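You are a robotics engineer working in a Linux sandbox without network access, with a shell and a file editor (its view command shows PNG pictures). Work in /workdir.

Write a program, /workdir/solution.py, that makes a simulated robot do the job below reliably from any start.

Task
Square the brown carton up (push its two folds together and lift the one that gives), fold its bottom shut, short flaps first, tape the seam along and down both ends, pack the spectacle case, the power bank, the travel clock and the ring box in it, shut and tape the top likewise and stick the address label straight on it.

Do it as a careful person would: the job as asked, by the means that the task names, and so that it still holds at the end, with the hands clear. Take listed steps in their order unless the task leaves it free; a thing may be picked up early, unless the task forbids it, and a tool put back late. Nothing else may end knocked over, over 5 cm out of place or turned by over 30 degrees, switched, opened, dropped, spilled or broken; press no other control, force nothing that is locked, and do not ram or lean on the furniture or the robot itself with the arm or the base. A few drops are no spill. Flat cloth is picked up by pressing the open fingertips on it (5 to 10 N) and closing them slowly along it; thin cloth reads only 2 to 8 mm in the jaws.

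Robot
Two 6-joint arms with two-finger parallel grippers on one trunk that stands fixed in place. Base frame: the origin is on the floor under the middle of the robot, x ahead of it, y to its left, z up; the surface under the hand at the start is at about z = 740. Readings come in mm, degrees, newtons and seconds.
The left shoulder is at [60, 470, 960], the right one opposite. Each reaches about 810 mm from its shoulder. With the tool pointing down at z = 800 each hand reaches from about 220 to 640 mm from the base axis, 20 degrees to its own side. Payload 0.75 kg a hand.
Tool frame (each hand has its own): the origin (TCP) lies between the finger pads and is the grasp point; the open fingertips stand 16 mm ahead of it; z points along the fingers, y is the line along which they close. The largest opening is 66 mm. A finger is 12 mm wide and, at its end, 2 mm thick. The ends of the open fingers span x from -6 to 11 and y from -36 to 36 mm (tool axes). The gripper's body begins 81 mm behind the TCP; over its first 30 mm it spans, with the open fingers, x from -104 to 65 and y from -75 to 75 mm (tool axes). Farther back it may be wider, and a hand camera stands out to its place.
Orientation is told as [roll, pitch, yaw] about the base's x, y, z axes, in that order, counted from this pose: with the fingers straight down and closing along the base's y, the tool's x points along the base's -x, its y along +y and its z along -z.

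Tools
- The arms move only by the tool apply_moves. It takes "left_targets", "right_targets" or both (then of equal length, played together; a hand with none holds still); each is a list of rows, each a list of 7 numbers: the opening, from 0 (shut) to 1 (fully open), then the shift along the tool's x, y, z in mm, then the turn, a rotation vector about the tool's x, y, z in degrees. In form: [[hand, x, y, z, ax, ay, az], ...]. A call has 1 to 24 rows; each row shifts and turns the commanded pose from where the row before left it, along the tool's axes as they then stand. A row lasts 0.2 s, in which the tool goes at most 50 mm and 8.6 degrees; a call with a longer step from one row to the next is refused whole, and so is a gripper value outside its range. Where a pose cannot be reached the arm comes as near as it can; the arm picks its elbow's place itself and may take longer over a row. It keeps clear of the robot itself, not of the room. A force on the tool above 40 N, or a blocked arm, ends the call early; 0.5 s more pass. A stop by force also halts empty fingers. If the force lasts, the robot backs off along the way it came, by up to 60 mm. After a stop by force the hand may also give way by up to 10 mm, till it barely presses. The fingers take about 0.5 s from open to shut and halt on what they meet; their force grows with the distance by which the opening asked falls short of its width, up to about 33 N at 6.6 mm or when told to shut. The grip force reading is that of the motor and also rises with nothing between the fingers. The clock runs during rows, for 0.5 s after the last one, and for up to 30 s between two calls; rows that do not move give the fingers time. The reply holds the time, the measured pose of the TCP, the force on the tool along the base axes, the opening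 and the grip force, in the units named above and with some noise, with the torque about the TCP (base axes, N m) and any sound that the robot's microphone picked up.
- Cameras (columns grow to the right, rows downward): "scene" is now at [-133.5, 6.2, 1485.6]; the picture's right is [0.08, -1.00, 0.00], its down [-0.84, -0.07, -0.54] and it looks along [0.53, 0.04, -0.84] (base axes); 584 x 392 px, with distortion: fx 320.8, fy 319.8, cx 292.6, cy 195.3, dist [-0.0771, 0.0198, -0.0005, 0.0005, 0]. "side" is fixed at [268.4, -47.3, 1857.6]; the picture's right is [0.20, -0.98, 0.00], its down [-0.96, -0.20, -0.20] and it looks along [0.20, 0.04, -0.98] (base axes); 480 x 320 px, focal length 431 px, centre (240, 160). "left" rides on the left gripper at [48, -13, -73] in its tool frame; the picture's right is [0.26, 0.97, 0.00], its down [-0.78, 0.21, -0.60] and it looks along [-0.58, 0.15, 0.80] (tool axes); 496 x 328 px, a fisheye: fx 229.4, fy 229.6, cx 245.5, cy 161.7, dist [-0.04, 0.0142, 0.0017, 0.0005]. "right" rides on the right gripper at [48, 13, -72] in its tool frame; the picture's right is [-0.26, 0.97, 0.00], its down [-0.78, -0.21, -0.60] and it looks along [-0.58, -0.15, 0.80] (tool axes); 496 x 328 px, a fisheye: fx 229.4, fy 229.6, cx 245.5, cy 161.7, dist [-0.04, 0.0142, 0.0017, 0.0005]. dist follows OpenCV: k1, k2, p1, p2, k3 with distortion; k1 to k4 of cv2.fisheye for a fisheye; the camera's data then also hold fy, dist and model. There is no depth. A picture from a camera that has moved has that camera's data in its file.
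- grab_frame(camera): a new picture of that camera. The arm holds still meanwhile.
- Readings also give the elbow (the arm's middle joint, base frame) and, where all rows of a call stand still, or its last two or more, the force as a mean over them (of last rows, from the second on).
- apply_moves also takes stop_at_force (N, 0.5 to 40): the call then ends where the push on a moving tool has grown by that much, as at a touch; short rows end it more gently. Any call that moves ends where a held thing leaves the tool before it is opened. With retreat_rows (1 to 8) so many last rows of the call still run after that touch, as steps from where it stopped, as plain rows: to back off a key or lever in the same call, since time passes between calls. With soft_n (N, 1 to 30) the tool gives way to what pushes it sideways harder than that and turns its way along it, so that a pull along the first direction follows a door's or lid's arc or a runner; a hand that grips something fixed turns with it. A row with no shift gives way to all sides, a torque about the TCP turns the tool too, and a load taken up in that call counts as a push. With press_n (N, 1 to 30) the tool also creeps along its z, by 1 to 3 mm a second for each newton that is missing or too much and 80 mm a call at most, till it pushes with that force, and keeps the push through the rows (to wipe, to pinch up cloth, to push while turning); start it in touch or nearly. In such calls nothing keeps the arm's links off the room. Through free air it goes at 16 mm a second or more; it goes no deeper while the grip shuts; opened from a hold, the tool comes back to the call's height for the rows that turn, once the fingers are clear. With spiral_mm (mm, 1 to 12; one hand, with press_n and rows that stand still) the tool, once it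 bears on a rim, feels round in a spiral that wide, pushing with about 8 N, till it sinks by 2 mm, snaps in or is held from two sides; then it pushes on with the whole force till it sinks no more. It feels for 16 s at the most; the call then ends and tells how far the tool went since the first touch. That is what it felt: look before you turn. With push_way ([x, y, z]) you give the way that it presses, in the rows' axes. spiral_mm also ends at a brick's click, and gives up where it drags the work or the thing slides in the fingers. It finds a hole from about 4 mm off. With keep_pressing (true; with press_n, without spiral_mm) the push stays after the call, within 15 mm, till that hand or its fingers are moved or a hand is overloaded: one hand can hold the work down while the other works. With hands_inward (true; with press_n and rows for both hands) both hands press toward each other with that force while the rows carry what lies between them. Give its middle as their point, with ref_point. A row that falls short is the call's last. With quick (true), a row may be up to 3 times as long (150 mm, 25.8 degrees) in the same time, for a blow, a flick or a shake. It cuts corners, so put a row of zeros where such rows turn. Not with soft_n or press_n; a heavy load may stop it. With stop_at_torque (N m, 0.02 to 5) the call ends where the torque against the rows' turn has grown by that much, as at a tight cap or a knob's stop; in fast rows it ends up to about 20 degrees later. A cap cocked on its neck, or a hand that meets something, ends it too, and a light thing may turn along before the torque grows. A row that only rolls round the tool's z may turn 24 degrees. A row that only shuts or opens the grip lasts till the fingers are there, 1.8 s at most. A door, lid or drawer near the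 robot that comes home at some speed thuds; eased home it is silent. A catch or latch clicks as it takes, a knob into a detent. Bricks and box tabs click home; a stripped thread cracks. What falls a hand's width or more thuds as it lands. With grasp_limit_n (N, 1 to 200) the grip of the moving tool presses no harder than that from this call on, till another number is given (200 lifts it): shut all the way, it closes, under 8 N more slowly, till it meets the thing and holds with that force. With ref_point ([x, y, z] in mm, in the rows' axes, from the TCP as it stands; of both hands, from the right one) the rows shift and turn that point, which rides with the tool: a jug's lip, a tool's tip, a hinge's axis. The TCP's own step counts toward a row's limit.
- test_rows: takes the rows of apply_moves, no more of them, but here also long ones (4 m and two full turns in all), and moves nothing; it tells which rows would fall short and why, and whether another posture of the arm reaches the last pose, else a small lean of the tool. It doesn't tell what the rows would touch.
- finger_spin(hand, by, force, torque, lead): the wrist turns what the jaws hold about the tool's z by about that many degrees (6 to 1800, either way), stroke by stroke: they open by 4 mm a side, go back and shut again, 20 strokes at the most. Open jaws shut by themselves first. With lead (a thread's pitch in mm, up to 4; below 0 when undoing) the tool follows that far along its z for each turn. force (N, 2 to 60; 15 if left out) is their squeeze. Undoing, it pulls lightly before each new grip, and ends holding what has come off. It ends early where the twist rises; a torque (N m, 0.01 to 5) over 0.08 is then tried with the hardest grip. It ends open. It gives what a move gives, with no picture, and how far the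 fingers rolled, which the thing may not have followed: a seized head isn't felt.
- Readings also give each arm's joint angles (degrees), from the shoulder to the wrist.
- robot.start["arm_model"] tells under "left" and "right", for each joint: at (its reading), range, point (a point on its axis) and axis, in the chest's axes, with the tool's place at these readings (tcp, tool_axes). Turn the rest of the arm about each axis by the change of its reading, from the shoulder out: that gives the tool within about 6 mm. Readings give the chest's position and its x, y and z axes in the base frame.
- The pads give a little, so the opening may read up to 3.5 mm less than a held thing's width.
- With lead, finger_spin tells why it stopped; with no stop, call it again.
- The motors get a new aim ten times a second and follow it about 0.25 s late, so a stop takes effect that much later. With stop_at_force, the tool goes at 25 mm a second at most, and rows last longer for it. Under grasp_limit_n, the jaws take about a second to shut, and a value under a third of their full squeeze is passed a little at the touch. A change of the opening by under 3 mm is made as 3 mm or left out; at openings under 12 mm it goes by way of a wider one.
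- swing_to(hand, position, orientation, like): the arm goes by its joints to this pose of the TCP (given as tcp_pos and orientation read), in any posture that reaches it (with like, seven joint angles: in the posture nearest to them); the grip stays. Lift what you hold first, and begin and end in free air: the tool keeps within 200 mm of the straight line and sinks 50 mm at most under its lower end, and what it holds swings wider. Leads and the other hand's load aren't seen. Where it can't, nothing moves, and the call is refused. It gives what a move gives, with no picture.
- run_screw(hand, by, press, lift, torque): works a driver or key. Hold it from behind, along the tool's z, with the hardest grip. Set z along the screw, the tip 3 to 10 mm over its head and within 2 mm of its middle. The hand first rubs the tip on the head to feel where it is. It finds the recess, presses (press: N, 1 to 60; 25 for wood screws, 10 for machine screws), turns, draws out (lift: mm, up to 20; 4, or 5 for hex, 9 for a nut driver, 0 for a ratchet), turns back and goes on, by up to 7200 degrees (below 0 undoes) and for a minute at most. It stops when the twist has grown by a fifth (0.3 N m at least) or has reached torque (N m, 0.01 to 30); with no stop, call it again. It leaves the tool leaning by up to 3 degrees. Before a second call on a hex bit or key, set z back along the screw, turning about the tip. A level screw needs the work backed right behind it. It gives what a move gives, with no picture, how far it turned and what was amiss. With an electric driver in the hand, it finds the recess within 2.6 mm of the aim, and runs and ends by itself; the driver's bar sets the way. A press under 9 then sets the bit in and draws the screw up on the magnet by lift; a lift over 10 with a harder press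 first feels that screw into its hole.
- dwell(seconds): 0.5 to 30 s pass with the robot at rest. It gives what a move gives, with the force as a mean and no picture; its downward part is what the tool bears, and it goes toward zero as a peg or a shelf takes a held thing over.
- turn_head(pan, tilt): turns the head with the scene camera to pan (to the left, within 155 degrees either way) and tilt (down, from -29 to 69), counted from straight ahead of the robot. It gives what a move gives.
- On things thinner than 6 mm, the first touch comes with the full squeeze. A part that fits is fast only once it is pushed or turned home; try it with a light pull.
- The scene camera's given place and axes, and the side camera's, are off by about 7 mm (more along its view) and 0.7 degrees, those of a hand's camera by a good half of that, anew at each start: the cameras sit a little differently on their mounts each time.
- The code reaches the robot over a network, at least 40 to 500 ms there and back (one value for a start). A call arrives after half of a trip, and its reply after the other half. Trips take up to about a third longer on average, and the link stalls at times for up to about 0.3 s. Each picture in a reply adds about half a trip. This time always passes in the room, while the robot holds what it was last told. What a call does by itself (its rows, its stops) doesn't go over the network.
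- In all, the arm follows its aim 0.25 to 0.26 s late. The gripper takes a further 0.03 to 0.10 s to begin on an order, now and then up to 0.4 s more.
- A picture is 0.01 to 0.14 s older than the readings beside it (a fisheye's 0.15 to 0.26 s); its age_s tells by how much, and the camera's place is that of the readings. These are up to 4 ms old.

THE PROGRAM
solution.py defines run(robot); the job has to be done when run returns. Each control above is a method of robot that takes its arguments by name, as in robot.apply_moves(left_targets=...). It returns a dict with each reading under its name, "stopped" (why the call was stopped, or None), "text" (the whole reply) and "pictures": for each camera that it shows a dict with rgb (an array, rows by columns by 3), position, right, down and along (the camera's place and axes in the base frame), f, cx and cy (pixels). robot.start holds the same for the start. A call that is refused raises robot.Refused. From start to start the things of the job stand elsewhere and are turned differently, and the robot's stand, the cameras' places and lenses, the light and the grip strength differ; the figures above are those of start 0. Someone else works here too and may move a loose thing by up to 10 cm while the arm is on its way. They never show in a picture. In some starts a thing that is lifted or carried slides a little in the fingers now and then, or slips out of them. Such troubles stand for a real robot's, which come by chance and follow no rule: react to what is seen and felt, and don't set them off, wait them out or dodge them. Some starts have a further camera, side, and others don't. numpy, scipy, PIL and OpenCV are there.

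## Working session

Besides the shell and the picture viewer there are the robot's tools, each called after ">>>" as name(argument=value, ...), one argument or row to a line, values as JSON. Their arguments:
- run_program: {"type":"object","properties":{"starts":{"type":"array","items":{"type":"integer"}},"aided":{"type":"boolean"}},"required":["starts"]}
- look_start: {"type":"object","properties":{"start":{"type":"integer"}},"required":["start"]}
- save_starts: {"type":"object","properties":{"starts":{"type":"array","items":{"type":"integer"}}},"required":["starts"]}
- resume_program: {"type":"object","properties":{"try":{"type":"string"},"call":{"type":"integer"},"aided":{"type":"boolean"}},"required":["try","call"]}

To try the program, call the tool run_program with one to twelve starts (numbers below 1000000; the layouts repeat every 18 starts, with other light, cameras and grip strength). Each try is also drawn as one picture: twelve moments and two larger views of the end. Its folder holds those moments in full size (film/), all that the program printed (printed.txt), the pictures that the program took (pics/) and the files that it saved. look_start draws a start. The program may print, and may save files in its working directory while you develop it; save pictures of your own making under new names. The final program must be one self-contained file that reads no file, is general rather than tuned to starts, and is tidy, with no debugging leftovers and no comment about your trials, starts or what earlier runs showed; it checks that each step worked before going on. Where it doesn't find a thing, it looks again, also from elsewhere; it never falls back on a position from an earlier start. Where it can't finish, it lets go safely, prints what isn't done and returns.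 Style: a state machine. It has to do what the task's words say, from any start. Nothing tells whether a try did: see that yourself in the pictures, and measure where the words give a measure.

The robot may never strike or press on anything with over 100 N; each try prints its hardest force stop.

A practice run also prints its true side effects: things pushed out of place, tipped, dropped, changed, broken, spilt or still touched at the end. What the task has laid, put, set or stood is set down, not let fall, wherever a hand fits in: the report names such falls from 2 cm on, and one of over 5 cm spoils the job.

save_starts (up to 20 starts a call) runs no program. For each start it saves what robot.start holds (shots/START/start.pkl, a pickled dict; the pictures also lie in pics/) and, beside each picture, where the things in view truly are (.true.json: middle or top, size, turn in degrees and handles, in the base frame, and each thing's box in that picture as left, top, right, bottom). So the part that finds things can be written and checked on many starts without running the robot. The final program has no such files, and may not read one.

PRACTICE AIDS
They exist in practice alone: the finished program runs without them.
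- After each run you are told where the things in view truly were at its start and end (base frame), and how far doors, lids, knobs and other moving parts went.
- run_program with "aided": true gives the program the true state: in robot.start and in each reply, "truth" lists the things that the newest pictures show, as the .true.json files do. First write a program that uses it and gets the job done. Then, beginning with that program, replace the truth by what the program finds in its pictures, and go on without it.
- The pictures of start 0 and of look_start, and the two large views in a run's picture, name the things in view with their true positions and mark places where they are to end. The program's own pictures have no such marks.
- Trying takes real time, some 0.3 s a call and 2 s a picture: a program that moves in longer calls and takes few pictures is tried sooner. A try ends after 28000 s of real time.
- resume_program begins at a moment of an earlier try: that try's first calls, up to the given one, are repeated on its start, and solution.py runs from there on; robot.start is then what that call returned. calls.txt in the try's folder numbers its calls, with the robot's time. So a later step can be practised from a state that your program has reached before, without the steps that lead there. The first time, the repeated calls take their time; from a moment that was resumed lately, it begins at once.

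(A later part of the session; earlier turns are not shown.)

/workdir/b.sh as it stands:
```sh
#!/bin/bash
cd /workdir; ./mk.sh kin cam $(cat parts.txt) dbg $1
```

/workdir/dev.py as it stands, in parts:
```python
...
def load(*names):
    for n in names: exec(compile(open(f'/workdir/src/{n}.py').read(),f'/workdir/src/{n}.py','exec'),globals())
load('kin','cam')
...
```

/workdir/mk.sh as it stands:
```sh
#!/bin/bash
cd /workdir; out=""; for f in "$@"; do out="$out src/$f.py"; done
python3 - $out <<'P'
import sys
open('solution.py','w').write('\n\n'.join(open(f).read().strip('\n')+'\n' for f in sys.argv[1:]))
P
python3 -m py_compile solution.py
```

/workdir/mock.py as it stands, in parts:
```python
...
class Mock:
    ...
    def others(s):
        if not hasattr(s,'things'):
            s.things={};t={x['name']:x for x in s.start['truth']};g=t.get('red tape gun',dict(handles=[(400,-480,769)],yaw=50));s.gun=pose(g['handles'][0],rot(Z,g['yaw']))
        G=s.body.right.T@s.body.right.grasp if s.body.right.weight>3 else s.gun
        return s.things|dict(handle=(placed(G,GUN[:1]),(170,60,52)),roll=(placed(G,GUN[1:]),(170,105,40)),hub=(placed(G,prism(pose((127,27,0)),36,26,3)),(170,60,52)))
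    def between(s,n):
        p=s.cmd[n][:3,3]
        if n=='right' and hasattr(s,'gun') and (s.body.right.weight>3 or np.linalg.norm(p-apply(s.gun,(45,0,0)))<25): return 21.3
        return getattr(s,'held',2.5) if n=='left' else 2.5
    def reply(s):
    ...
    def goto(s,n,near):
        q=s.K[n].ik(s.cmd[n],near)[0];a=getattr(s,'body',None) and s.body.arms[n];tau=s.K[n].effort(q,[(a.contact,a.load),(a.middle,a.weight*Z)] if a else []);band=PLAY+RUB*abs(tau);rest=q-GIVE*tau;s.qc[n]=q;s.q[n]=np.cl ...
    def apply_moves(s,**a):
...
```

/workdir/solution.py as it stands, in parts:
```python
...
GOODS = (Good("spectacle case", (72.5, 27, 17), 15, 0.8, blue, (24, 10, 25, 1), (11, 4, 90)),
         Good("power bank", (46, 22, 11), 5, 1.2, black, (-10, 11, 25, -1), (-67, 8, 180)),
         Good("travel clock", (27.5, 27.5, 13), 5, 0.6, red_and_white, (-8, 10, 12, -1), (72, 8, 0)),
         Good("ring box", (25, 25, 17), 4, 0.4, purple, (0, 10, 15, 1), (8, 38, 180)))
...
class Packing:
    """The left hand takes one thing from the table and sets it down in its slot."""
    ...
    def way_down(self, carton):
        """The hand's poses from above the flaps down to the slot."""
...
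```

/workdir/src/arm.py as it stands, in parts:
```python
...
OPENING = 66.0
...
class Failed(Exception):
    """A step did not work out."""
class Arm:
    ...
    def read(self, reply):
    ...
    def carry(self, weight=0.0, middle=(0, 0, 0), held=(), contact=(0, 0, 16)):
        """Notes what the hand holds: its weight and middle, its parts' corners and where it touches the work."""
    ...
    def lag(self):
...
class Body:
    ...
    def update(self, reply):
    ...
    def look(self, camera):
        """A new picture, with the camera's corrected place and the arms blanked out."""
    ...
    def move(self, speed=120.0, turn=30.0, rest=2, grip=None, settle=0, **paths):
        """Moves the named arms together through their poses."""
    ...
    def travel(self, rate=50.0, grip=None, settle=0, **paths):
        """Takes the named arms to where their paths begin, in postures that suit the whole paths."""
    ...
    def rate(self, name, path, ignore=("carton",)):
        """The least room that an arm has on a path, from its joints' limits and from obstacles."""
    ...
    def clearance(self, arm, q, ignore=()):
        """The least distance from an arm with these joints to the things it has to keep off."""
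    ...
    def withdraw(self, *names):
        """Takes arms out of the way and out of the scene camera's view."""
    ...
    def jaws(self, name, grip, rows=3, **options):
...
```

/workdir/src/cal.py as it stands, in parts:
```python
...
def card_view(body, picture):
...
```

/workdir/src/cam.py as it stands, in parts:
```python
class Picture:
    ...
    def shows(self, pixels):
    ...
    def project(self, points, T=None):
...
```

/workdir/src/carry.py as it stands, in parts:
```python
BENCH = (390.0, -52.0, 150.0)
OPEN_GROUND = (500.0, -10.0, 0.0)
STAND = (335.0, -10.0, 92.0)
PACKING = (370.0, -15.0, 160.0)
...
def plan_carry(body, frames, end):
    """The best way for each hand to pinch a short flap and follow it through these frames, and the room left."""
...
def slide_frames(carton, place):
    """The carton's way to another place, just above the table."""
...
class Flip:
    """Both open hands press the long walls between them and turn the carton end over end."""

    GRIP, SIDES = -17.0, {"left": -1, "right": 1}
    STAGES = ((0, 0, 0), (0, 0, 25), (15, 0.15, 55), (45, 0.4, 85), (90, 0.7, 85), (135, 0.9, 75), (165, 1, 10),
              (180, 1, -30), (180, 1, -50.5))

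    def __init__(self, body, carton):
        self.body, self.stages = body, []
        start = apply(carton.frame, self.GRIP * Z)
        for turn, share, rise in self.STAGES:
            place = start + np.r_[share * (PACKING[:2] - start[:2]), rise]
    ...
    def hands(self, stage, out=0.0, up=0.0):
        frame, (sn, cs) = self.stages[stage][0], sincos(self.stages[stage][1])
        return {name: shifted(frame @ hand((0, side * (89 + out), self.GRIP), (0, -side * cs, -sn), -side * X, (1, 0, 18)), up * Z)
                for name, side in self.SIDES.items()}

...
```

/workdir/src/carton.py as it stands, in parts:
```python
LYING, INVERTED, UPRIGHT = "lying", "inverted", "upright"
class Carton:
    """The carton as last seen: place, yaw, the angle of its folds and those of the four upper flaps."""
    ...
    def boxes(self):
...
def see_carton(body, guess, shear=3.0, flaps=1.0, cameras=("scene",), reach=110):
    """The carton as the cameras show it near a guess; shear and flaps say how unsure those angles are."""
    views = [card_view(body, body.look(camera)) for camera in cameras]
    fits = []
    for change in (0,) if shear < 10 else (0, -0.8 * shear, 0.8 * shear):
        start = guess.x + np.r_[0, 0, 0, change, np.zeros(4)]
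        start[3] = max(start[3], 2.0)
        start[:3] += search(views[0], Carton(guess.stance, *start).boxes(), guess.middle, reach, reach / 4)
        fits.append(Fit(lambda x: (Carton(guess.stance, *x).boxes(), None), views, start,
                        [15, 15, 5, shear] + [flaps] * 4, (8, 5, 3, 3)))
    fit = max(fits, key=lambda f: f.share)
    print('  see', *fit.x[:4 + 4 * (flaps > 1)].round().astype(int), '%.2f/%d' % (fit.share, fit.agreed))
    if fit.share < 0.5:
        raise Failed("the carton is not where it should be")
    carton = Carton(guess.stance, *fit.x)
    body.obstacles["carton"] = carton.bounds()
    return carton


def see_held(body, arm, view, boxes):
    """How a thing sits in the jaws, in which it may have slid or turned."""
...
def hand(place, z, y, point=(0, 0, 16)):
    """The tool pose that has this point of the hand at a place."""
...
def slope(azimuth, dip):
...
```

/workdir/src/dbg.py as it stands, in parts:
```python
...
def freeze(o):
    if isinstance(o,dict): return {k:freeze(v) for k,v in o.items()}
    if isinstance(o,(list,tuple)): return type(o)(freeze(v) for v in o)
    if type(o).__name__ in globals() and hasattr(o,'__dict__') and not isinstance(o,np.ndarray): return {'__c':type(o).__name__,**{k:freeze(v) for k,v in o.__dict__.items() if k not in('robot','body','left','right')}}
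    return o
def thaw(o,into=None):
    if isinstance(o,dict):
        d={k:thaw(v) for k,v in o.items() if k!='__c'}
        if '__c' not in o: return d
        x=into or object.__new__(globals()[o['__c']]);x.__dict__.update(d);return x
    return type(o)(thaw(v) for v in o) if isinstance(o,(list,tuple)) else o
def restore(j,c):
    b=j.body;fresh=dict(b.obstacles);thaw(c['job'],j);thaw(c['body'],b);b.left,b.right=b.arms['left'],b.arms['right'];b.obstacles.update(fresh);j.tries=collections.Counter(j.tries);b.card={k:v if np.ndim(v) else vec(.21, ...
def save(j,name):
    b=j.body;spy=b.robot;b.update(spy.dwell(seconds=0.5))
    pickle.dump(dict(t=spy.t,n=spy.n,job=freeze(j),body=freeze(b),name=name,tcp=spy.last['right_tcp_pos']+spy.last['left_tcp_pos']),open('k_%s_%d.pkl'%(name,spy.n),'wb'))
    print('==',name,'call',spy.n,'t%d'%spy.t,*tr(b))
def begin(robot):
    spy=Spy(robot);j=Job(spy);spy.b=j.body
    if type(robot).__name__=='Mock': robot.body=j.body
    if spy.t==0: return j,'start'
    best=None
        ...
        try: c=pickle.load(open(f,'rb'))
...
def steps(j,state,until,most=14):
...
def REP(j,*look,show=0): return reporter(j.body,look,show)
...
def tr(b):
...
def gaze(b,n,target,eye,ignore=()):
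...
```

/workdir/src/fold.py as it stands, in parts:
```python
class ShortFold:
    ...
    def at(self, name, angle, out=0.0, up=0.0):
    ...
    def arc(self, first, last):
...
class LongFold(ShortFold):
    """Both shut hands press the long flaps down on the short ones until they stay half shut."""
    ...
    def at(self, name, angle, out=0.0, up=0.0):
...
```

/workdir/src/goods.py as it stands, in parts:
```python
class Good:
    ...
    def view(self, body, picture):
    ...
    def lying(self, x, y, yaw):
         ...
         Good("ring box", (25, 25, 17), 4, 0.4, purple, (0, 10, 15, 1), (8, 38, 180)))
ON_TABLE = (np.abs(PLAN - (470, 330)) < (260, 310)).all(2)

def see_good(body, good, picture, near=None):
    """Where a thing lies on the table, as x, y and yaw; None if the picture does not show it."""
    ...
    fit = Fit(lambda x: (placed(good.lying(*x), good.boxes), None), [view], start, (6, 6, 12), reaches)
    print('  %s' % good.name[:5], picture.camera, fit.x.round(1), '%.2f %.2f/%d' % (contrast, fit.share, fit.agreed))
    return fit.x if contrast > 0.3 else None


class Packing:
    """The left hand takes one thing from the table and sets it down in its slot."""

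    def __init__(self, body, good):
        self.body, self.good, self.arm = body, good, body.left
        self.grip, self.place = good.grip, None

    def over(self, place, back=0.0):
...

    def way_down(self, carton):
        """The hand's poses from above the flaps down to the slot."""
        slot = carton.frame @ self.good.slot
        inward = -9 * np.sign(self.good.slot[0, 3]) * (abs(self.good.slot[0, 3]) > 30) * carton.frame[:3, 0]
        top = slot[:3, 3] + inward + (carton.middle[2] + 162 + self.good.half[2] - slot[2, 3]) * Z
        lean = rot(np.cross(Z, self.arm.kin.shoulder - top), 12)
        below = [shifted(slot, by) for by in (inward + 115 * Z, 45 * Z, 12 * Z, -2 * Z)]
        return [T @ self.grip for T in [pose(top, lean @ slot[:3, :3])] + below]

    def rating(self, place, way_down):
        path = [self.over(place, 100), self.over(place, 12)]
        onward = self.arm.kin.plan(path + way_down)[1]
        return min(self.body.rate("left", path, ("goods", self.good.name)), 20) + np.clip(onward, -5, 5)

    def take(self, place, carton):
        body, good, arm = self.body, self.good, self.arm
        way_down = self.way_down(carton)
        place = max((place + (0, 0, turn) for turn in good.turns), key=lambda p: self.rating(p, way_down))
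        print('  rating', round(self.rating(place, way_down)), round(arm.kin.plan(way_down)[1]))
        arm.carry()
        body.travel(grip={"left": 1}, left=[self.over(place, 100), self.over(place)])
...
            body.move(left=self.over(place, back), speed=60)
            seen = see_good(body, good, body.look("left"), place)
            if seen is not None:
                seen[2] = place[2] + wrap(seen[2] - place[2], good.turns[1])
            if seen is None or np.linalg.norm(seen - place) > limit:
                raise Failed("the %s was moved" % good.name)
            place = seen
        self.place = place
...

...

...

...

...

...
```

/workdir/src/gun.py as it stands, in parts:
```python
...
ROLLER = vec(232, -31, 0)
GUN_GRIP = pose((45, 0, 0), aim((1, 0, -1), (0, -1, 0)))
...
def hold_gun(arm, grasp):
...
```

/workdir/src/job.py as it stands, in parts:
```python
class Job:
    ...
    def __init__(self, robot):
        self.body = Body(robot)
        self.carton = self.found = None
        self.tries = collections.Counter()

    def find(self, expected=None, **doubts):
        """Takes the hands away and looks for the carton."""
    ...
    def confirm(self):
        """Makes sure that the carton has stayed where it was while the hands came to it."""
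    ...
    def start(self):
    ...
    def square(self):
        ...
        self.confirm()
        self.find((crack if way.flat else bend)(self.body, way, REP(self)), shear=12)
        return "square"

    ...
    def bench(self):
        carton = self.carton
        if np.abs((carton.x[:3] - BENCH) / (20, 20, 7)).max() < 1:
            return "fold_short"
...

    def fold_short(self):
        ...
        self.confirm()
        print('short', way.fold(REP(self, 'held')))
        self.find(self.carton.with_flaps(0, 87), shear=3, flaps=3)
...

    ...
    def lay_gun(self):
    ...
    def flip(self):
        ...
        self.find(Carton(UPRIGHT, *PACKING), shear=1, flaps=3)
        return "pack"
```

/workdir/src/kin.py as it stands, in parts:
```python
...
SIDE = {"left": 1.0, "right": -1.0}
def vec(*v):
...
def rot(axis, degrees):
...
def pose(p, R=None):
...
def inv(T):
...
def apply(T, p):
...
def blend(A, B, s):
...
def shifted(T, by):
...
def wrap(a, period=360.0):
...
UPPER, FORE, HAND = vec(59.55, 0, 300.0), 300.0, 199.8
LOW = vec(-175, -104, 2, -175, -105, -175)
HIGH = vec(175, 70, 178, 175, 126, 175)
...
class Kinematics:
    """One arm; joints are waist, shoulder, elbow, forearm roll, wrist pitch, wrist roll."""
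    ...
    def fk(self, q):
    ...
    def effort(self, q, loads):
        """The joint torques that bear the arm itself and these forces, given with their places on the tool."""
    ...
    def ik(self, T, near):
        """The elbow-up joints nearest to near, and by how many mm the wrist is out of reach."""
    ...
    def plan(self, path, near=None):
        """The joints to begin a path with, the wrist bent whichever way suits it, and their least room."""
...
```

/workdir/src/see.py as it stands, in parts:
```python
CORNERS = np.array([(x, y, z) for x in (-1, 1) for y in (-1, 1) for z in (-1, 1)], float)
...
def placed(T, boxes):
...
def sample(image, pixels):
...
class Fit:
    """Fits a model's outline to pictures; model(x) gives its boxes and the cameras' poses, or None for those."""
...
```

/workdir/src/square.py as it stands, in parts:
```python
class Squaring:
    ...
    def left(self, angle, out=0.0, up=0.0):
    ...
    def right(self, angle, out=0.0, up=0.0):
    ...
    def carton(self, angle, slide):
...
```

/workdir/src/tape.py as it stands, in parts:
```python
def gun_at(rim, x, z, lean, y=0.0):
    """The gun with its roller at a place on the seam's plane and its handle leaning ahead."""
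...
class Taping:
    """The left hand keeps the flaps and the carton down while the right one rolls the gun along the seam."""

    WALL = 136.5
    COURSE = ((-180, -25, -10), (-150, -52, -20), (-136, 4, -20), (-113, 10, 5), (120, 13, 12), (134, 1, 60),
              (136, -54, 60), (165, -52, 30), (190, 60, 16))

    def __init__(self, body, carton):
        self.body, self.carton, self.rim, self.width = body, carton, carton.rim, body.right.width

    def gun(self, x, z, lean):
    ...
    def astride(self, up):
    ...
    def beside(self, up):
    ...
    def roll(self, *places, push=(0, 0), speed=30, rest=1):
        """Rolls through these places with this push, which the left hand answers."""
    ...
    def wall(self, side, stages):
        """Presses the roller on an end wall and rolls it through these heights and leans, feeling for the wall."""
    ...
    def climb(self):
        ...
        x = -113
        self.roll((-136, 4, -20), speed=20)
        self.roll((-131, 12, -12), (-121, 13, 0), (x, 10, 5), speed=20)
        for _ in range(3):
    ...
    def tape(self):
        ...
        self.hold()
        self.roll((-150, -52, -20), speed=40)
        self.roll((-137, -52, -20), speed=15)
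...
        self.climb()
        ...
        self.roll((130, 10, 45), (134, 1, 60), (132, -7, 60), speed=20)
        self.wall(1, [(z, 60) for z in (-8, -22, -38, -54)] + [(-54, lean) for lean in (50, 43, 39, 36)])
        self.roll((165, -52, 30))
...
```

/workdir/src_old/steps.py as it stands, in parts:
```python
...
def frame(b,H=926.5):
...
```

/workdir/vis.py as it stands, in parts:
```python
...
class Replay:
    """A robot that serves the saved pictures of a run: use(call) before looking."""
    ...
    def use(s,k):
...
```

```bash
cd /workdir; python3 - <<'EOF'
def sub(f,a,b):
    s=open('/workdir/src/'+f).read();assert a in s,(f,a);open('/workdir/src/'+f,'w').write(s.replace(a,b))
sub('carry.py','BENCH = (390.0, -52.0, 150.0)','BENCH = (385.0, -52.0, 144.0)')
sub('tape.py','((-180, -25, -10), (-150, -52, -20), (-136, 4, -20),','((-172, -20, -20), (-146, -52, -38), (-136, 4, -38),')
sub('tape.py','''        self.roll((-136, 4, -20), speed=20)
        self.roll((-131, 12, -12), (-121, 13, 0), (x, 10, 5), speed=20)''','''        self.roll((-136, 4, -38), speed=20)
        self.roll((-131, 12, -25), (-121, 13, -8), (x, 10, 5), speed=20)''')
sub('tape.py','''        self.roll((-150, -52, -20), speed=40)
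        self.roll((-137, -52, -20), speed=15)
        self.wall(-1, [(z, -20) for z in (-54, -48, -42, -36, -30, -22, -14, -3)])''','''        self.roll((-148, -52, -38), speed=40)
        self.roll((-137, -52, -38), speed=15)
        self.wall(-1, [(z, -38) for z in (-54, -46, -38, -30, -18, -4)])''')
s=open('/workdir/mock.py').read()
s=s.replace("tau=s.K[n].effort(q,[(a.contact,a.load),(a.middle,a.weight*Z)] if a else [])","tau=s.K[n].effort(q,[(a.contact,a.load),(a.middle,a.weight*Z)] if a else [])")
s=s.replace("self.width","self.width").replace("return 21.3","return 21.3")
EOF
cat > src/e40.py <<'EOF'
def run(robot):
    j,s=begin(robot);b=j.body;c=j.carton
    if type(robot).__name__=='Mock': Taping.roller=lambda s:((inv(s.rim)@s.body.right.goal@s.body.right.grasp@np.r_[ROLLER,1])[:3:2],vec(0,0))
    if steps(j,s,'label')!='label':
        b.left.push=b.right.push=np.zeros(3);b.move(right=shifted(b.right.goal,-25*c.rim[:3,0]),speed=20);b.move(right=shifted(b.right.goal,110*Z),left=shifted(b.left.goal,90*Z),speed=40);b.withdraw('left');j.lay_gun()
    gaze(b,'right',apply(c.rim,(-124,0,-35)),apply(c.rim,(-270,0,90)));b.withdraw()
    gaze(b,'left',apply(c.rim,(124,0,-35)),apply(c.rim,(250,-40,110)))
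EOF
./b.sh e40; python3 mock.py 085_start12 555 | grep -v '^#' | tail -8
```

```text
  see 386 -61 149 90 1.00/63
== lay_gun call 607 t1435 2 ([353, 62, 742], -79, 0)
  seat [-0.  -0.1  0. ] 0.68/51
  see 386 -61 149 90 1.00/103
== label call 621 t1466 2 ([353, 62, 742], -79, 0)
gaze 14
gaze 21
mock done t=1489 calls=78
```

>>> resume_program(
  try="085_start12",
  call=555,
)

```text
start 12: the program crashed; ended at 1390 s after 31 calls; force stops 3, the hardest at 40 N; side effects: parcel back top is still touched; parcel front top is still touched; parcel gun is still touched; picture: runs/087_start12/film.png
truly, at the start (base frame, mm): brown carton middle [353.0, 62.0, 742.0], turned -79.0 degrees; spectacle case middle [350.0, 266.0, 757.0], turned -17.0 degrees; brown carton inside top [309.0, 54.0, 828.0], turned -79.0 degrees; power bank middle [438.0, 388.0, 751.0], turned -66.0 degrees; travel clock middle [487.0, 261.0, 753.0], turned 83.0 degrees; ring box middle [609.0, 309.0, 757.0], turned 79.0 degrees; address label middle [725.0, -362.0, 815.0], turned -100.0 degrees; brown carton back bottom flap middle [293.0, -122.0, 752.0], turned to 0.0 degrees (shut 90.0, open 0.0); brown carton front bottom flap middle [261.0, 45.0, 742.0], turned to 0.0 degrees (shut 90.0, open 0.0); brown carton back wall middle [385.0, -105.0, 752.0], turned to 178.0 degrees (shut 90.0, open 0.0); brown carton left bottom flap middle [258.0, 80.0, 749.0], turned to 0.0 degrees (shut 90.0, open 0.0); brown carton left wall middle [347.0, 97.0, 749.0], turned to 2.0 degrees (shut 90.0, open 0.0); brown carton back top flap middle [477.0, -87.0, 752.0], turned to 0.0 degrees (shut 90.0, open 0.0); brown carton front top flap middle [445.0, 80.0, 742.0],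 turned to 0.0 degrees (shut 90.0, open 0.0); brown carton left top flap middle [435.0, 113.0, 749.0], turned to 0.0 degrees (shut 90.0, open 0.0); red tape gun middle [503.0, -365.0, 769.0], turned 50.0 degrees
truly, at the end (base frame, mm): brown carton middle [336.0, -134.0, 792.0], turned 149.0 degrees; power bank middle [441.0, -93.0, 758.0], turned 149.0 degrees; ring box middle [379.0, -56.0, 796.0], turned 60.0 degrees; address label middle [725.0, -362.0, 815.0], turned -100.0 degrees; brown carton right top flap middle [314.0, -19.0, 840.0], turned to 88.3 degrees (shut 90.0, open 0.0); red tape gun middle [616.0, -213.0, 890.0], turned 155.0 degrees; brown carton front top flap middle [356.0, -101.0, 862.0], turned to 63.6 degrees (shut 90.0, open 0.0); brown carton back top flap middle [406.0, -19.0, 862.0], turned to 64.4 degrees (shut 90.0, open 0.0); brown carton right wall middle [277.0, 3.0, 792.0], turned to 89.9 degrees (shut 90.0, open 0.0); brown carton back wall middle [426.0, 14.0, 792.0], turned to 90.1 degrees (shut 90.0, open 0.0); brown carton left top flap middle [448.0, -101.0, 840.0], turned to 88.3 degrees (shut 90.0, open 0.0); brown carton left bottom flap middle [448.0, -101.0, 745.0], turned to 89.7 degrees (shut 90.0, open 0.0); brown carton left wall middle [485.0, -124.0, 792.0], turned to 89.9 degrees (shut 90.0, open 0.0); label feeder middle [751.0, -366.0, 777.0], turned -100.0 degrees; carton leaflet middle [819.0, -35.0, 873.0], turned -87.0 degrees
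truly, parts that move: brown carton back bottom flap turns from 90 (shut) to 0 (open) degrees: 0 at the start, 0 to 0 on the way, 0 at the end; brown carton front bottom flap turns from 90 (shut) to 0 (open) degrees: 0 at the start, 0 to 0 on the way, 0 at the end; brown carton back wall turns from 90 (shut) to 0 (open) degrees: 178 at the start, 90.1 to 178 on the way, 90.1 at the end; brown carton left bottom flap turns from 90 (shut) to 0 (open) degrees: 0 at the start, 0 to 89.8 on the way, 89.7 at the end; brown carton left wall turns from 90 (shut) to 0 (open) degrees: 2 at the start, 2 to 89.9 on the way, 89.9 at the end; brown carton back top flap turns from 90 (shut) to 0 (open) degrees: 0 at the start, 0 to 90.3 on the way, 64.4 at the end; brown carton front top flap turns from 90 (shut) to 0 (open) degrees: 0 at the start, 0 to 90.3 on the way, 63.6 at the end; brown carton left top flap turns from 90 (shut) to 0 (open) degrees: 0 at the start, 0 to 90 on the way, 88.3 at the end
resumed 085_start12/k_tape_555.pkl 0.6
TIGHT right [13, 13, -2]
  seat [ 0.1  1.1 -1.4] 0.70/39
  see 384 -62 148 90 0.83/53
#572 [-148  -52  -38] [-146  -53] [0 0]
stopped: stopped in row 5 (right hand): the force on the tool passed its limit at 40 N (the readings are from after the
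#574 [-137  -52  -38] [-136  -64] [0 0]
#575 [-136  -54  -38] [-134  -63] [0 0] rip
#576 [-134  -48  -38] [-124  -56] [-11  -9] rip
#577 [-124  -40  -38] [-122  -52] [-14 -11] rip
#578 [-122  -26  -38] [-121  -41] [-14 -11]
#579 [-121  -15  -38] [-121  -28] [-17 -13] snap rip
#580 [-121   -4  -38] [-121  -19] [-17 -13] rip
#581 [-121    9  -38] [-121   -3] [-17 -13] rip
#582 [-121   21  -38] [-120    7] [-17 -13]
#583 [-136    4  -38] [-136   -4] [0 0]
stopped: stopped in row 4 (right hand): the force on the tool passed its limit at 40 N (the readings are from after the
FAILED tape an arm was stopped call 584
LIMIT right [  9.1  62.8  22.6  52.8  87.6 -32.7] 1
stopped: stopped in row 6 (right hand): the force on the tool passed its limit at 40 N (the readings are from after the
Traceback (most recent call last):
  File "solution.py", line 1771, in run
    b.left.push=b.right.push=np.zeros(3);b.move(right=shifted(b.right.goal,-25*c.rim[:3,0]),speed=20);b.move(right=shifted(b.right.goal,110*Z),left=shifted(b.left.goal,90*Z),speed=40);b.withdraw('left');j.lay_gun()
                                                                                                      ~~~~~~^^^^^^^^^^^^^^^^^^^^^^^^^^^^^^^^^^^^^^^^^^^^^^^^^^^^^^^^^^^^^^^^^^^^^^^^^^^
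  File "solution.py", line 633, in move
    done = self.play(steps, **options)
  File "solution.py", line 596, in play
    return self.resume(rest, knocks)
           ~~~~~~~~~~~^^^^^^^^^^^^^^
  File "solution.py", line 606, in resume
    raise Failed("an arm was stopped")
<run_path>.Failed: an arm was stopped
```

```bash
cd /workdir; cat > a1.py <<'EOF'
from vis import *
r=Replay('085','085');b=r.use(7);P=b.look('right');c=r.j.carton
f=Fit(lambda x:(Carton(UPRIGHT,*x,90,90,90,90,90).boxes(),None),[card_view(b,P)],c.x[:3],(5,5,2),(12,6,3));print(f.x,f.share);c=Carton(UPRIGHT,*f.x)
zz,yy=np.meshgrid(np.arange(10,-115,-.33),np.arange(60,-60,-.33),indexing='ij')
im=sample(P.rgb[...,::-1].copy(),P.project(apply(c.rim,np.dstack([np.full(zz.shape,-124),yy,zz]))))
for z in range(0,-110,-10): cv2.putText(im,str(z),(0,int((10-z)*3)+3),0,.35,(0,0,255));cv2.line(im,(30,int((10-z)*3)),(50,int((10-z)*3)),(0,0,255))
L=cv2.imread(sorted(glob.glob('runs/083*/pics/526_left.png'))[0])[150:290,150:330][::-1,::-1]
L=cv2.resize(L,(480,im.shape[0]),interpolation=cv2.INTER_CUBIC)
cv2.imwrite('v/m.png',np.hstack([im,L]))
EOF
python3 a1.py
```

```text
[384.  -59.9 149. ] 0.8387096774193549
```

View /workdir/v/m.png

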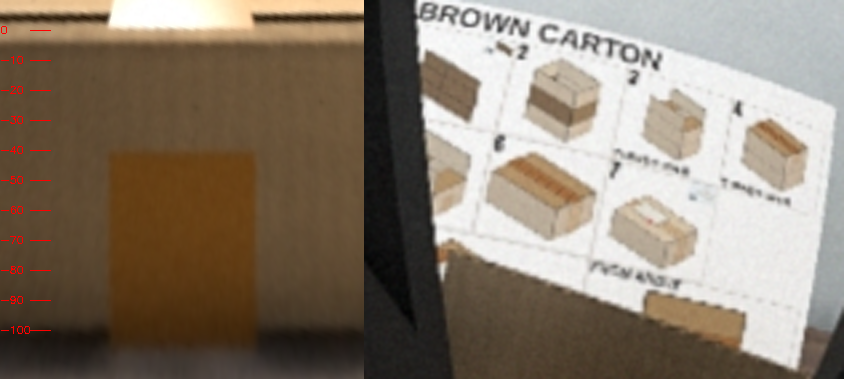

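```bash
cd /workdir; cat > a1.py <<'EOF'
from vis import *
D=[]
for run in ('069_start12','073','074','075','080','083','084','085','086','087'):
  for l in loadlog(run):
    if l[1]=='apply_moves':
      for n in SIDE:
        if n+'_targets' in l[2]:
          q=np.delete(l[3][n+'_joint angles'],2);k=Kinematics(n);T=k.fk(q)
          reach=np.linalg.norm(UPPER)+FORE-np.linalg.norm(T[:3,3]-HAND*T[:3,2]-k.shoulder)
          if np.linalg.norm(l[3][n]['load'])<1: D.append((reach,np.linalg.norm(l[3][n+'_contact_force']),abs(q[4])))
D=np.array(D)
for a,b in zip((0,10,15,20,25,30,40,50,70,100),(10,15,20,25,30,40,50,70,100,500)):
    m=D[(D[:,0]>=a)&(D[:,0]<b)];len(m) and print(a,b,len(m),np.percentile(m[:,1],(50,90,100)).round())
r=Replay('085','084');b=r.b;k=b.right.kin
st=lambda T:round(np.linalg.norm(UPPER)+FORE-np.linalg.norm(T[:3,3]-HAND*T[:3,2]-k.shoulder))
for B in ((386,-61,149),(385,-52,144),(380,-52,141),(375,-52,138)):
  for s in (INVERTED,UPRIGHT):
    c=Carton(s,*B);print(B,s,[[st(gun_at(c.rim,x,z,l)@GUN_GRIP) for x,z in ((-146,-52),(-136,4))] for l in (-20,-30,-38)])
EOF
python3 a1.py
```

```text
0 10 4 [10. 19. 22.]
10 15 2 [19. 21. 21.]
15 20 6 [16. 24. 30.]
20 25 4 [24. 27. 28.]
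25 30 9 [ 5. 15. 17.]
30 40 28 [10. 21. 26.]
40 50 19 [ 9. 21. 28.]
50 70 65 [ 8. 20. 24.]
70 100 91 [ 8. 17. 24.]
100 500 269 [ 4. 12. 20.]
(386, -61, 149) inverted [[45, 28], [22, 9], [5, -5]]
(386, -61, 149) upright [[71, 61], [43, 37], [21, 19]]
(385, -52, 144) inverted [[69, 50], [49, 35], [35, 24]]
(385, -52, 144) upright [[96, 85], [71, 64], [51, 48]]
(380, -52, 141) inverted [[88, 68], [71, 55], [58, 46]]
(380, -52, 141) upright [[117, 104], [94, 86], [75, 72]]
(375, -52, 138) inverted [[108, 86], [93, 76], [81, 68]]
(375, -52, 138) upright [[137, 124], [117, 108], [99, 95]]
```

```bash
cd /workdir; cat > a1.py <<'EOF'
from vis import *
r=Replay('085','084');b=r.b;b.obstacles.pop('carton');R=b.right;l=-38
b.obstacles['goods']=(pose((500,440,675)),vec(250,250,100))
def rooms(B):
  out={}
  for st in (INVERTED,UPRIGHT):
    c=Carton(st,*B);o=[]
    C=((-172,-20,-20),(-146,-52,l),(-124,-52,l),(-124,4,l),(-113,10,5),(120,13,12),(134,1,60),(128,-54,60),(136,-54,36),(165,-52,30),(190,60,16))
    hold_gun(R,inv(GUN_GRIP));w=Taping(b,c);P=[w.gun(*p) for p in C];R.carry()
    o+=[R.kin.plan(P)[1],b.rate('right',P),b.rate('left',[w.astride(75),w.astride(0),w.beside(35),w.beside(0)])]
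    for K in (ShortFold,LongFold):
        w=K(b,c);arc=w.arc(0,w.STAGES[-1][0]);o+=[b.rate(n,[w.at(n,-10,18,55)]+arc[n]) for n in SIDE]
    if st==INVERTED:
        w=Flip(b,c);ps=[w.hands(0,25,40)]+[w.hands(s) for s in range(9)];o+=[b.rate(n,[p[n] for p in ps]) for n in SIDE]+[b.arms[n].kin.plan([p[n] for p in ps])[1] for n in SIDE]
    out[st]=np.round(o).astype(int)
  return out
for B in ((380,-52,141),(385,-52,140),(385,-52,137),(390,-52,139),(385,-42,140),(385,-62,140)): print(B,*rooms(B).values())
B=(385,-52,140)
plan_carry(b,slide_frames(Carton(INVERTED,*STAND),B),1);plan_carry(b,slide_frames(Carton(UPRIGHT,*PACKING),B),1)
EOF
python3 a1.py
```

```text
(380, -52, 141) [17 17 31 27 38 36 20 -2 -4 -2 -4] [14 14 27 20 27 28  6]
(385, -52, 140) [11 11 27 27 38 37 21 -6 -4 -6 -4] [13 13 26 20 27 30  7]
(385, -52, 137) [ -8  -8  19  28  36  40  22 -12  -4 -12  -4] [ 7  7 24 21 25 33  9]
(390, -52, 139) [ 5  5 21 27 38 39 21 -9 -4 -9 -4] [11 11 24 20 27 31  8]
(385, -42, 140) [ 2  2 31 29 39 37 21 -4 -4 -4 -4] [10 10 27 22 27 30  8]
(385, -62, 140) [21 21 20 24 37 37 20 -9 -5 -9 -5] [15 15 24 18 26 30  6]
  rooms [(25, 0, 1), (24, -12, 1)]
  rooms [(25, 0, 1), (24, -12, 1)]
```

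```bash
cd /workdir; cat > a1.py <<'EOF'
from vis import *
import dev
r=Replay('085','084');b=r.b
for B,Pk in (((380,-56,141),(370,-15,160)),((390,-52,150),(391,-14,168))):
  dev.PACKING=Pk
  w=Flip(b,Carton(INVERTED,*B));ps=[w.hands(0,25,40)]+[w.hands(s) for s in range(9)]
  for n in SIDE:
    k=b.arms[n].kin;P=[p[n] for p in ps];q=k.plan(P)[0];o=[]
    for A,Bq in zip(P[:1]+P,P):
        for s in np.linspace(0,1,6): q=k.ik(blend(A,Bq,s),q)[0]
        v=[np.linalg.norm(UPPER)+FORE-np.linalg.norm(Bq[:3,3]-HAND*Bq[:3,2]-k.shoulder),abs(q[4]),*(q-LOW),*(HIGH-q)];i=int(np.argmin(v));o.append('%s%d'%((['re','sg']+['l%d:'%j for j in range(6)]+['h%d:'%j for j in range(6)])[i],v[i]))
    print(n,*o,q.round())
print(b.robot.start.keys() if 0 else [j['range'] for j in pickle.load(open('shots/0/start.pkl','rb'))['arm_model']['left']['joints']] if 0 else str(pickle.load(open('shots/0/start.pkl','rb'))['arm_model']['left'])[:900])
EOF
python3 a1.py | cut -c1-900
```

```text
left h1:0 h1:-2 h1:0 h1:12 h1:22 h1:23 h1:26 h1:22 h1:18 h1:15 [  26.   54.   88.   89.   79. -143.]
right h5:-4 h5:-4 h5:-4 h5:11 h2:30 l4:32 l4:38 l4:34 l4:30 l4:27 [ 39.  42. 134. -31. -77.   2.]
left h1:13 h1:8 h1:11 h1:20 h1:27 h1:28 h1:30 h1:25 h1:21 h1:18 [  25.   52.   95.   96.   75. -147.]
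right h3:17 h3:14 h3:15 h3:16 h3:21 h3:37 h1:47 l5:27 l5:6 l5:3 [  30.   43.  125.  130.   73. -171.]
{'at': [30.11, 4.2, 0.0, 97.54, 0.01, 78.8, 29.96], 'range': [[-175.0, 175.0], [-104.0, 70.0], [0.0, 0.0], [2.0, 178.0], [-175.0, 175.0], [-105.0, 126.0], [-175.0, 175.0]], 'point': [[60.0, 470.0, -48.1], [60.0, 470.0, 0.0], [60.0, 470.0, 0.0], [130.4, 429.2, 294.8], [299.8, 331.0, 254.1], [384.5, 281.8, 233.8], [383.6, 282.3, 129.0]], 'axis': [[0.0, 0.0, -1.0], [0.5016, 0.8651, 0.0], [0.0, 0.0, 0.0], [0.5016, 0.8651, 0.0], [-0.847, 0.4911, 0.2035], [0.5016, 0.8651, -0.0002], [0.0083, -0.0046, 1.0]], 'slides': [False, False, False, False, False, False, False], 'tcp': [382.9, 282.7, 34.0], 'tool_axes': [[-1.0, 0.0017, 0.0076], [0.0018, 1.0, 0.0045], [-0.0075, 0.0046, -1.0]]}
```

```bash
cd /workdir; cat > a1.py <<'EOF'
from vis import *
r=Replay('085','084');b=r.b;b.obstacles.pop('carton');R=b.right;l=-32;k=R.kin
b.obstacles['goods']=(pose((500,440,675)),vec(250,250,100))
st_=lambda T:np.linalg.norm(UPPER)+FORE-np.linalg.norm(T[:3,3]-HAND*T[:3,2]-k.shoulder)
def rooms(B):
  out={}
  for st in (INVERTED,UPRIGHT):
    c=Carton(st,*B);o=[]
    C=((-172,-20,-20),(-146,-52,l),(-136,4,l),(-113,10,5),(120,13,12),(134,1,60),(128,-54,60),(136,-54,36),(165,-52,30),(190,60,16))
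    hold_gun(R,inv(GUN_GRIP));w=Taping(b,c);P=[w.gun(*p) for p in C];R.carry()
    o+=[min(st_(P[1]),st_(P[2])),b.rate('right',P)]
    w=LongFold(b,c);arc=w.arc(0,w.STAGES[-1][0]);o+=[b.rate(n,[w.at(n,-10,18,55)]+arc[n]) for n in ('right',)]
    if st==INVERTED:
        w=Flip(b,c);ps=[w.hands(0,25,40)]+[w.hands(s) for s in range(9)];o+=[b.rate(n,[p[n] for p in ps]) for n in SIDE]
    out[st]=np.round(o).astype(int)
  return out
for x in (365,378):
 for y in (-45,-60):
  for yaw in (143,146,149): print((x,y,yaw),*rooms((x,y,yaw)).values())
EOF
python3 a1.py
```

```text
(365, -45, 143) [54 21 20  4 -5] [83 15  6]
(365, -45, 146) [37 27 20  4 -3] [66 20  5]
(365, -45, 149) [21 21 20  4 -3] [49 24  5]
(365, -60, 143) [57 25 19  4 -5] [86 19  4]
(365, -60, 146) [40 30 19  4 -3] [69 23  3]
(365, -60, 149) [24 24 19  4 -3] [52 26  5]
(378, -45, 143) [42 22 20  3 -5] [71 16  6]
(378, -45, 146) [26 26 20  4 -3] [54 20  5]
(378, -45, 149) [ 9  9 20  4 -3] [37 22  6]
(378, -60, 143) [45 26 19  1 -3] [74 19  4]
(378, -60, 146) [29 29 19  4 -3] [57 23  4]
(378, -60, 149) [12 12 20  4 -3] [40 23  6]
```

```bash
cd /workdir; sed -i 's/^BENCH = .*/BENCH = (370.0, -56.0, 145.0)/; s/^PACKING = .*/PACKING = (382.0, -15.0, 168.0)/' src/carry.py; sed -i 's/-38)/-32)/g; s/for z in (-54, -46, -32)/XX/; s/(-131, 12, -25), (-121, 13, -8)/(-131, 12, -20), (-121, 13, -5)/' src/tape.py; sed -i 's/for z in (-54, -46, -38, -30, -18, -4)/for z in (-52, -38, -22, -4)/; s/for z in (-8, -22, -38, -54)\] + \[(-54, lean)/for z in (-8, -22, -38, -52)] + [(-52, lean)/' src/tape.py; grep -n "\-32\|-52" src/tape.py; sed -i 's|/ (20, 20, 7)|/ (14, 14, 3.5)|' src/job.py
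sed -i '/^for x in (365/,$d' a1.py; cat >> a1.py <<'EOF'
for d in ((0,0,0),(8,8,2),(-8,-8,-2),(8,-8,-2)): print(*rooms(vec(*BENCH)+d).values())
c=Carton(UPRIGHT,*PACKING);print([round(b.left.kin.plan(Packing(b,g).way_down(c))[1]) for g in GOODS])
plan_carry(b,slide_frames(Carton(INVERTED,*STAND),BENCH),1);plan_carry(b,slide_frames(Carton(UPRIGHT,*PACKING),BENCH),1)
EOF
python3 a1.py
```

```text
12:    COURSE = ((-172, -20, -20), (-146, -52, -32), (-136, 4, -32), (-113, 10, 5), (120, 13, 12), (134, 1, 60),
13:              (136, -54, 60), (165, -52, 30), (190, 60, 16))
85:        self.roll((-136, 4, -32), speed=20)
100:        self.roll((-148, -52, -32), speed=40)
101:        self.roll((-137, -52, -32), speed=15)
102:        self.wall(-1, [(z, -32) for z in (-52, -38, -22, -4)])
109:        self.wall(1, [(z, 60) for z in (-8, -22, -38, -52)] + [(-52, lean) for lean in (50, 43, 39, 36)])
110:        self.roll((165, -52, 30))
[40 28 19 -1  0] [69 21  4]
[21 21 20 -1  3] [49 22  5]
[60 26 19 -1 -5] [90 19  4]
[46 27 19 -1 -2] [75 20  4]
[19, 12, 13, 22]
  rooms [(25, 0, 1), (24, -12, 1)]
  rooms [(25, 0, 1), (23, -22, 1)]
```

```bash
cd /workdir; cat > a1.py <<'EOF'
from vis import *
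import dev
r=Replay('085','084');b=r.b
for B,Pk in ((BENCH,PACKING),):
  w=Flip(b,Carton(INVERTED,*B));ps=[w.hands(0,25,40)]+[w.hands(s) for s in range(9)]
  for n in SIDE:
    k=b.arms[n].kin;P=[p[n] for p in ps];q=k.plan(P)[0];o=[];print(q.round())
    for A,Bq in zip(P[:1]+P,P):
        for s in np.linspace(0,1,6): q=k.ik(blend(A,Bq,s),q)[0]
        v=[np.linalg.norm(UPPER)+FORE-np.linalg.norm(Bq[:3,3]-HAND*Bq[:3,2]-k.shoulder),abs(q[4]),*(q-LOW),*(HIGH-q)];i=int(np.argmin(v));o.append('%s%d/%d'%((['re','sg']+['l%d:'%j for j in range(6)]+['h%d:'%j for j in range(6)])[i],v[i],b.clearance(b.arms[n],q,('carton',))))
    print(n,*o,q.round())
EOF
python3 a1.py | cut -c1-900
```

```text
[27. 59. 56. 78. 93. 64.]
left h1:10/40 h1:6/5 h1:9/30 h1:18/56 h1:27/90 h1:28/94 h1:30/98 h1:26/39 h1:22/5 h1:18/-12 [  26.   51.   97.   97.   75. -148.]
[ 50.  17. 155. 175.  73.   0.]
right h3:0/2 h3:0/16 h3:0/16 h3:3/24 h3:12/49 h3:33/63 h2:46/67 l5:26/42 l5:4/19 l5:2/-1 [  31.   43.  126.  131.   74. -172.]
```

```bash
cd /workdir; python3 - <<'EOF'
def sub(f,a,b):
    s=open('/workdir/src/'+f).read();assert a in s,(f,a);open('/workdir/src/'+f,'w').write(s.replace(a,b))
sub('carry.py','''        return {name: shifted(frame @ hand((0, side * (89 + out), self.GRIP), (0, -side * cs, -sn), -side * X, (1, 0, 18)), up * Z)
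                for name, side in self.SIDES.items()}''','''        return {name: shifted(frame, up * Z) @ hand((0, side * (89 + out), self.GRIP), (0, -side * cs, -sn),
                                                    -side * slope(0, self.ROLL[name]), (1, 0, 18))
                for name, side in self.SIDES.items()}''')
sub('carry.py','''GRIP, SIDES = -17.0, {"left": -1, "right": 1}''','''GRIP, SIDES, ROLL = -17.0, {"left": -1, "right": 1}, {"left": 0, "right": 14}''')
EOF
python3 a1.py; sed -i 's/"right": 14}/"right": -14}/' src/carry.py; python3 a1.py
```

```text
[27. 59. 56. 78. 93. 64.]
left h1:10/40 h1:6/5 h1:9/30 h1:18/56 h1:27/90 h1:28/94 h1:30/98 h1:26/39 h1:22/5 h1:18/-12 [  26.   51.   97.   97.   75. -148.]
[ 50.  17. 155.  -5. -73. 167.]
right h5:8/23 h5:8/11 h5:8/16 h5:21/33 h2:31/63 l4:32/66 l4:36/75 l4:35/44 h1:31/15 h1:26/-1 [ 31.  43. 126. -49. -74.  -6.]
[27. 59. 56. 78. 93. 64.]
left h1:10/40 h1:6/5 h1:9/30 h1:18/56 h1:27/90 h1:28/94 h1:30/98 h1:26/39 h1:22/5 h1:18/-12 [  26.   51.   97.   97.   75. -148.]
[ 50.  17. 155. 175.  73.  14.]
right h3:0/-3 h3:0/-2 h3:0/-2 h3:3/28 h3:12/44 h3:33/63 h2:46/62 h1:38/34 l5:18/15 l5:16/-4 [  31.   43.  126.  131.   74. -158.]
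```

```bash
cd /workdir; sed -i 's/"right": -14}/"right": 15}/' src/carry.py; python3 - <<'EOF'
def sub(f,a,b):
    s=open('/workdir/src/'+f).read();assert a in s,(f,a);open('/workdir/src/'+f,'w').write(s.replace(a,b))
s=open('/workdir/src/goods.py').read()
s=s[:s.index('class Packing')]+'''class Packing:
    """The left hand takes one thing from the table and sets it down in its slot."""

    def __init__(self, body, good):
        self.body, self.good, self.arm = body, good, body.left
        self.grip, self.place = good.grip, None

    def over(self, place, back=0.0):
        return self.good.lying(*place) @ self.good.grip @ pose((max(0.0, 0.7 * back - 20), 0, -back))

    def way_down(self, carton):
        """The hand's poses from above the flaps down to the slot."""
        slot = carton.frame @ self.good.slot
        inward = -9 * np.sign(self.good.slot[0, 3]) * (abs(self.good.slot[0, 3]) > 30) * carton.frame[:3, 0]
        top = slot[:3, 3] + inward + (carton.middle[2] + 162 + self.good.half[2] - slot[2, 3]) * Z
        lean = rot(np.cross(Z, self.arm.kin.shoulder - top), 12)
        below = [shifted(slot, by) for by in (inward + 115 * Z, 45 * Z, 12 * Z, -2 * Z)]
        return [T @ self.grip for T in [pose(top, lean @ slot[:3, :3])] + below]

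    def rating(self, place, way_down):
        path = [self.over(place, 100), self.over(place, 12)]
        onward = self.arm.kin.plan(path + way_down)[1]
        return min(self.body.rate("left", path, ("goods", self.good.name)), 20) + np.clip(onward, -5, 5)

    def hold(self, grip):
        self.grip, self.arm.grasp = grip, inv(grip)
        self.arm.carry(self.good.weight, inv(grip)[:3, 3], [apply(inv(grip), self.good.half * CORNERS)])

    def holds(self):
        return self.arm.grip == 0 and abs(self.arm.width - 2 * self.good.half[1]) < 6

    def check(self):
        if not self.holds():
            raise Failed("the %s is not in the hand" % self.good.name)

    def take(self, place, carton):
        body, good, way_down = self.body, self.good, self.way_down(carton)
        place = max((place + (0, 0, turn) for turn in good.turns), key=lambda p: self.rating(p, way_down))
        self.arm.carry()
        body.travel(grip={"left": 1}, left=[self.over(place, 100), self.over(place)])
        for back, limit in ((100, 30), (50, 12)):
            body.move(left=self.over(place, back), speed=60)
            seen = see_good(body, good, body.look("left"), place)
            if seen is None or np.linalg.norm(seen - place) > limit:
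                raise Failed("the %s was moved" % good.name)
            self.place = place = seen
        body.move(left=self.over(place, 28), speed=40, settle=1.2)
        body.move(left=self.over(place, 10), speed=25, rest=0)
        body.move(left=self.over(place), speed=8)
        body.jaws("left", 0, 5)
        self.hold(good.grip)
        for rise, speed in ((0, 25), (22, 25), (72, 50)):
            body.move(left=shifted(self.over(place), rise * Z), speed=speed, rest=3)
            self.check()

    def hover(self, carton):
        self.body.travel(rate=40, left=self.way_down(carton))
        self.check()
        self.hold(inv(see_held(self.body, self.arm, self.good.view, self.good.boxes)))

    def let_go(self):
        self.arm.carry()
        self.body.jaws("left", min(1.0, (2 * self.good.half[1] + 10) / OPENING), 4)

    def set_down(self, carton):
        body, (top, *way, down) = self.body, self.way_down(carton)
        body.move(left=top, speed=40, settle=2)
        for T in way:
            body.move(left=T, speed=45, settle=2 * (T is not way[-1]))
            if np.linalg.norm(self.arm.lag()) > 9:
                body.move(left=top, speed=45)
                raise Failed("the %s did not go down freely" % self.good.name)
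        body.move(left=down, speed=8)
        self.let_go()
        body.move(left=way[::-1], speed=60)
        picture, likeness = self.good.view(body, body.look("left"))
        body.move(left=top, speed=60)
        pixels = picture.project(apply(carton.frame @ self.good.slot, self.good.half * FACE))
        print('  stowed', sample(likeness, pixels[None])[0][picture.shows(pixels)].mean().round(2), picture.shows(pixels).sum())
'''
s=s.replace('''    return fit.x if contrast > 0.3 else None''','''    if near is not None:
        fit.x[2] = near[2] + wrap(fit.x[2] - near[2], good.turns[1])
    return fit.x if contrast > 0.3 else None''')
s=s.replace('ON_TABLE =','FACE = np.array([(x, y, 1) for x in np.linspace(-0.7, 0.7, 5) for y in (-0.6, 0, 0.6)])\nON_TABLE =')
open('/workdir/src/goods.py','w').write(s)
sub('job.py','''        return "pack"''','''        return "take_good"

    def take_good(self):
        body, picture = self.body, self.body.look("scene")
        places = [see_good(body, good, picture) for good in self.unpacked]
        for good, place in zip(self.unpacked, places):
            if place is not None:
                body.obstacles[good.name] = good.lying(*place), good.half
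        if places[0] is None:
            raise Failed("the %s is not in sight" % self.unpacked[0].name)
        self.packing = Packing(body, self.unpacked[0])
        self.packing.take(places[0], self.carton)
        del body.obstacles[self.unpacked[0].name]
        return "stow"

    def stow(self):
        self.packing.hover(self.carton)
        self.confirm()
        self.packing.set_down(self.carton)
        del self.unpacked[0]
        self.find()
        return "take_good" if self.unpacked else "bench"''')
sub('job.py','''        self.carton = self.found = None
''','''        self.carton = self.found = self.gun = self.packing = None
        self.unpacked = list(GOODS)
''')
sub('dbg.py','''if type(o).__name__ in globals() and''','''if type(o).__name__=='Good': return {'__g':o.name}
    if type(o).__name__ in globals() and''')
sub('dbg.py','''('robot','body','left','right')''','''('robot','body','left','right','arm')''')
sub('dbg.py','''        d={k:thaw''','''        if '__g' in o: return [g for g in GOODS if g.name==o['__g']][0]
        d={k:thaw''')
sub('dbg.py','''b.obstacles.update(fresh);''','''b.obstacles.update(fresh);j.packing and j.packing.__dict__.update(body=b,arm=b.left);''')
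sub('dbg.py','most=14','most=44')
sub('dbg.py','''    print('==',name,'call',spy.n,'t%d'%spy.t,*tr(b))''','''    print('==',name,spy.n)''')
sub('carton.py','''    print('  see', ''','''    if fit.share < 0.6 or flaps > 1 or shear > 10: print('  see', ''')
sub('goods.py','''    print('  %s' % good''','''    if contrast < 0.6 or fit.share < 0.55: print('  %s' % good''')
s=open('/workdir/mock.py').read()
s=s.replace("""s.gun=pose(g['handles'][0],rot(Z,g['yaw']))""","""s.gun=pose(g['handles'][0],rot(Z,g['yaw']))
            for g,col in zip(GOODS,((30,45,110),(32,32,34),(170,40,40),(80,35,110))):
                if g.name in t: s.things[g.name]=(placed(g.lying(*t[g.name]['centre'][:2],t[g.name]['yaw']),g.boxes),col)""")
s=s.replace("return getattr(s,'held',2.5) if n=='left' else 2.5","""j=getattr(s,'job',None)
        if n=='left' and j and j.packing and j.unpacked and j.packing.good is j.unpacked[0]: return 2*j.packing.good.half[1]
        return 2.5""")
open('/workdir/mock.py','w').write(s)
sub('dbg.py','''robot.body=j.body
''','''robot.body=j.body;robot.job=j;Taping.roller=lambda s:((inv(s.rim)@s.body.right.goal@s.body.right.grasp@np.r_[ROLLER,1])[:3:2],vec(0,0))
''')
sub('job.py',"REP(self, 'held')","REP(self)")
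EOF
cat > src/e41.py <<'EOF'
def peek(b,n,c,side):
    gaze(b,n,apply(c.rim,(side*124,0,-35)),apply(c.rim,(side*260,-20-20*side,100)));b.withdraw(n)
def run(robot):
    j,s=begin(robot);b=j.body
    for end in('flip','label'):
        s=steps(j,s,end)
        if s!=end: return
        peek(b,'right',j.carton,-1);peek(b,'left',j.carton,1)
EOF
./b.sh e41; time python3 mock.py 069_start12 107 | grep -v '^#\|^==' | tail -42
```

```text
  rooms [(21, -12, 1), (18, -12, 1)]
TIGHT left [366, -2, -3]
TIGHT right [367, 43, -4]
  held 2.5 2.5
  rooms [(25, 0, 1), (24, -12, 1)]
  held 2.5 2.5
short 0.18060180640056694
  see 370 -56 145 90 0 87 0 87 1.00/168
long -0.08876837471814268
  see 370 -56 145 90 53 88 53 88 0.99/148
  gun scene [ 457.  -447.8   49.8] 1.00/52
  gun right [ 456.4 -446.9   50. ] 1.00/134
  gun right [ 456.4 -446.9   50. ] 0.99/136
  seat [ 0.2  0.2 -0.2] 1.00/75
  seat [-1.8  1.2  1.5] 0.62/46
gaze 21
gaze 21
  see 382 -15 168 90 0 0 -1 0 1.00/119
  spect left [348.7 265.2 163.5] 0.94 0.54/44
  seat [0. 0. 0.] 0.00/0
  stowed 0.0 7
  seat [0. 0. 0.] 0.00/0
  stowed 0.0 15
  seat [0. 0. 0.] 0.00/0
  stowed 0.0 15
  ring  left [606.4 309.2 -10.9] 0.97 0.52/28
  seat [0. 0. 0.] 0.00/0
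  stowed 0.0 15
  rooms [(25, 0, 1), (23, -22, 1)]
  held 2.5 2.5
short 0.004913330955571937
  see 370 -56 145 90 0 87 0 87 1.00/121
long -0.0661498170240975
  see 370 -56 145 90 53 88 53 88 1.00/123
  gun scene [ 457.  -447.8   49.8] 1.00/52
  gun right [ 456.4 -446.9   50. ] 1.00/134
  gun right [ 456.4 -446.9   50. ] 0.99/136
  seat [ 0.1  0.9 -0.2] 1.00/75
  seat [-0.1 -0.1  0.1] 0.68/51
gaze 21
gaze 21
mock done t=1217 calls=471
real	2m40.706s
user	3m15.810s
sys	0m21.853s
```

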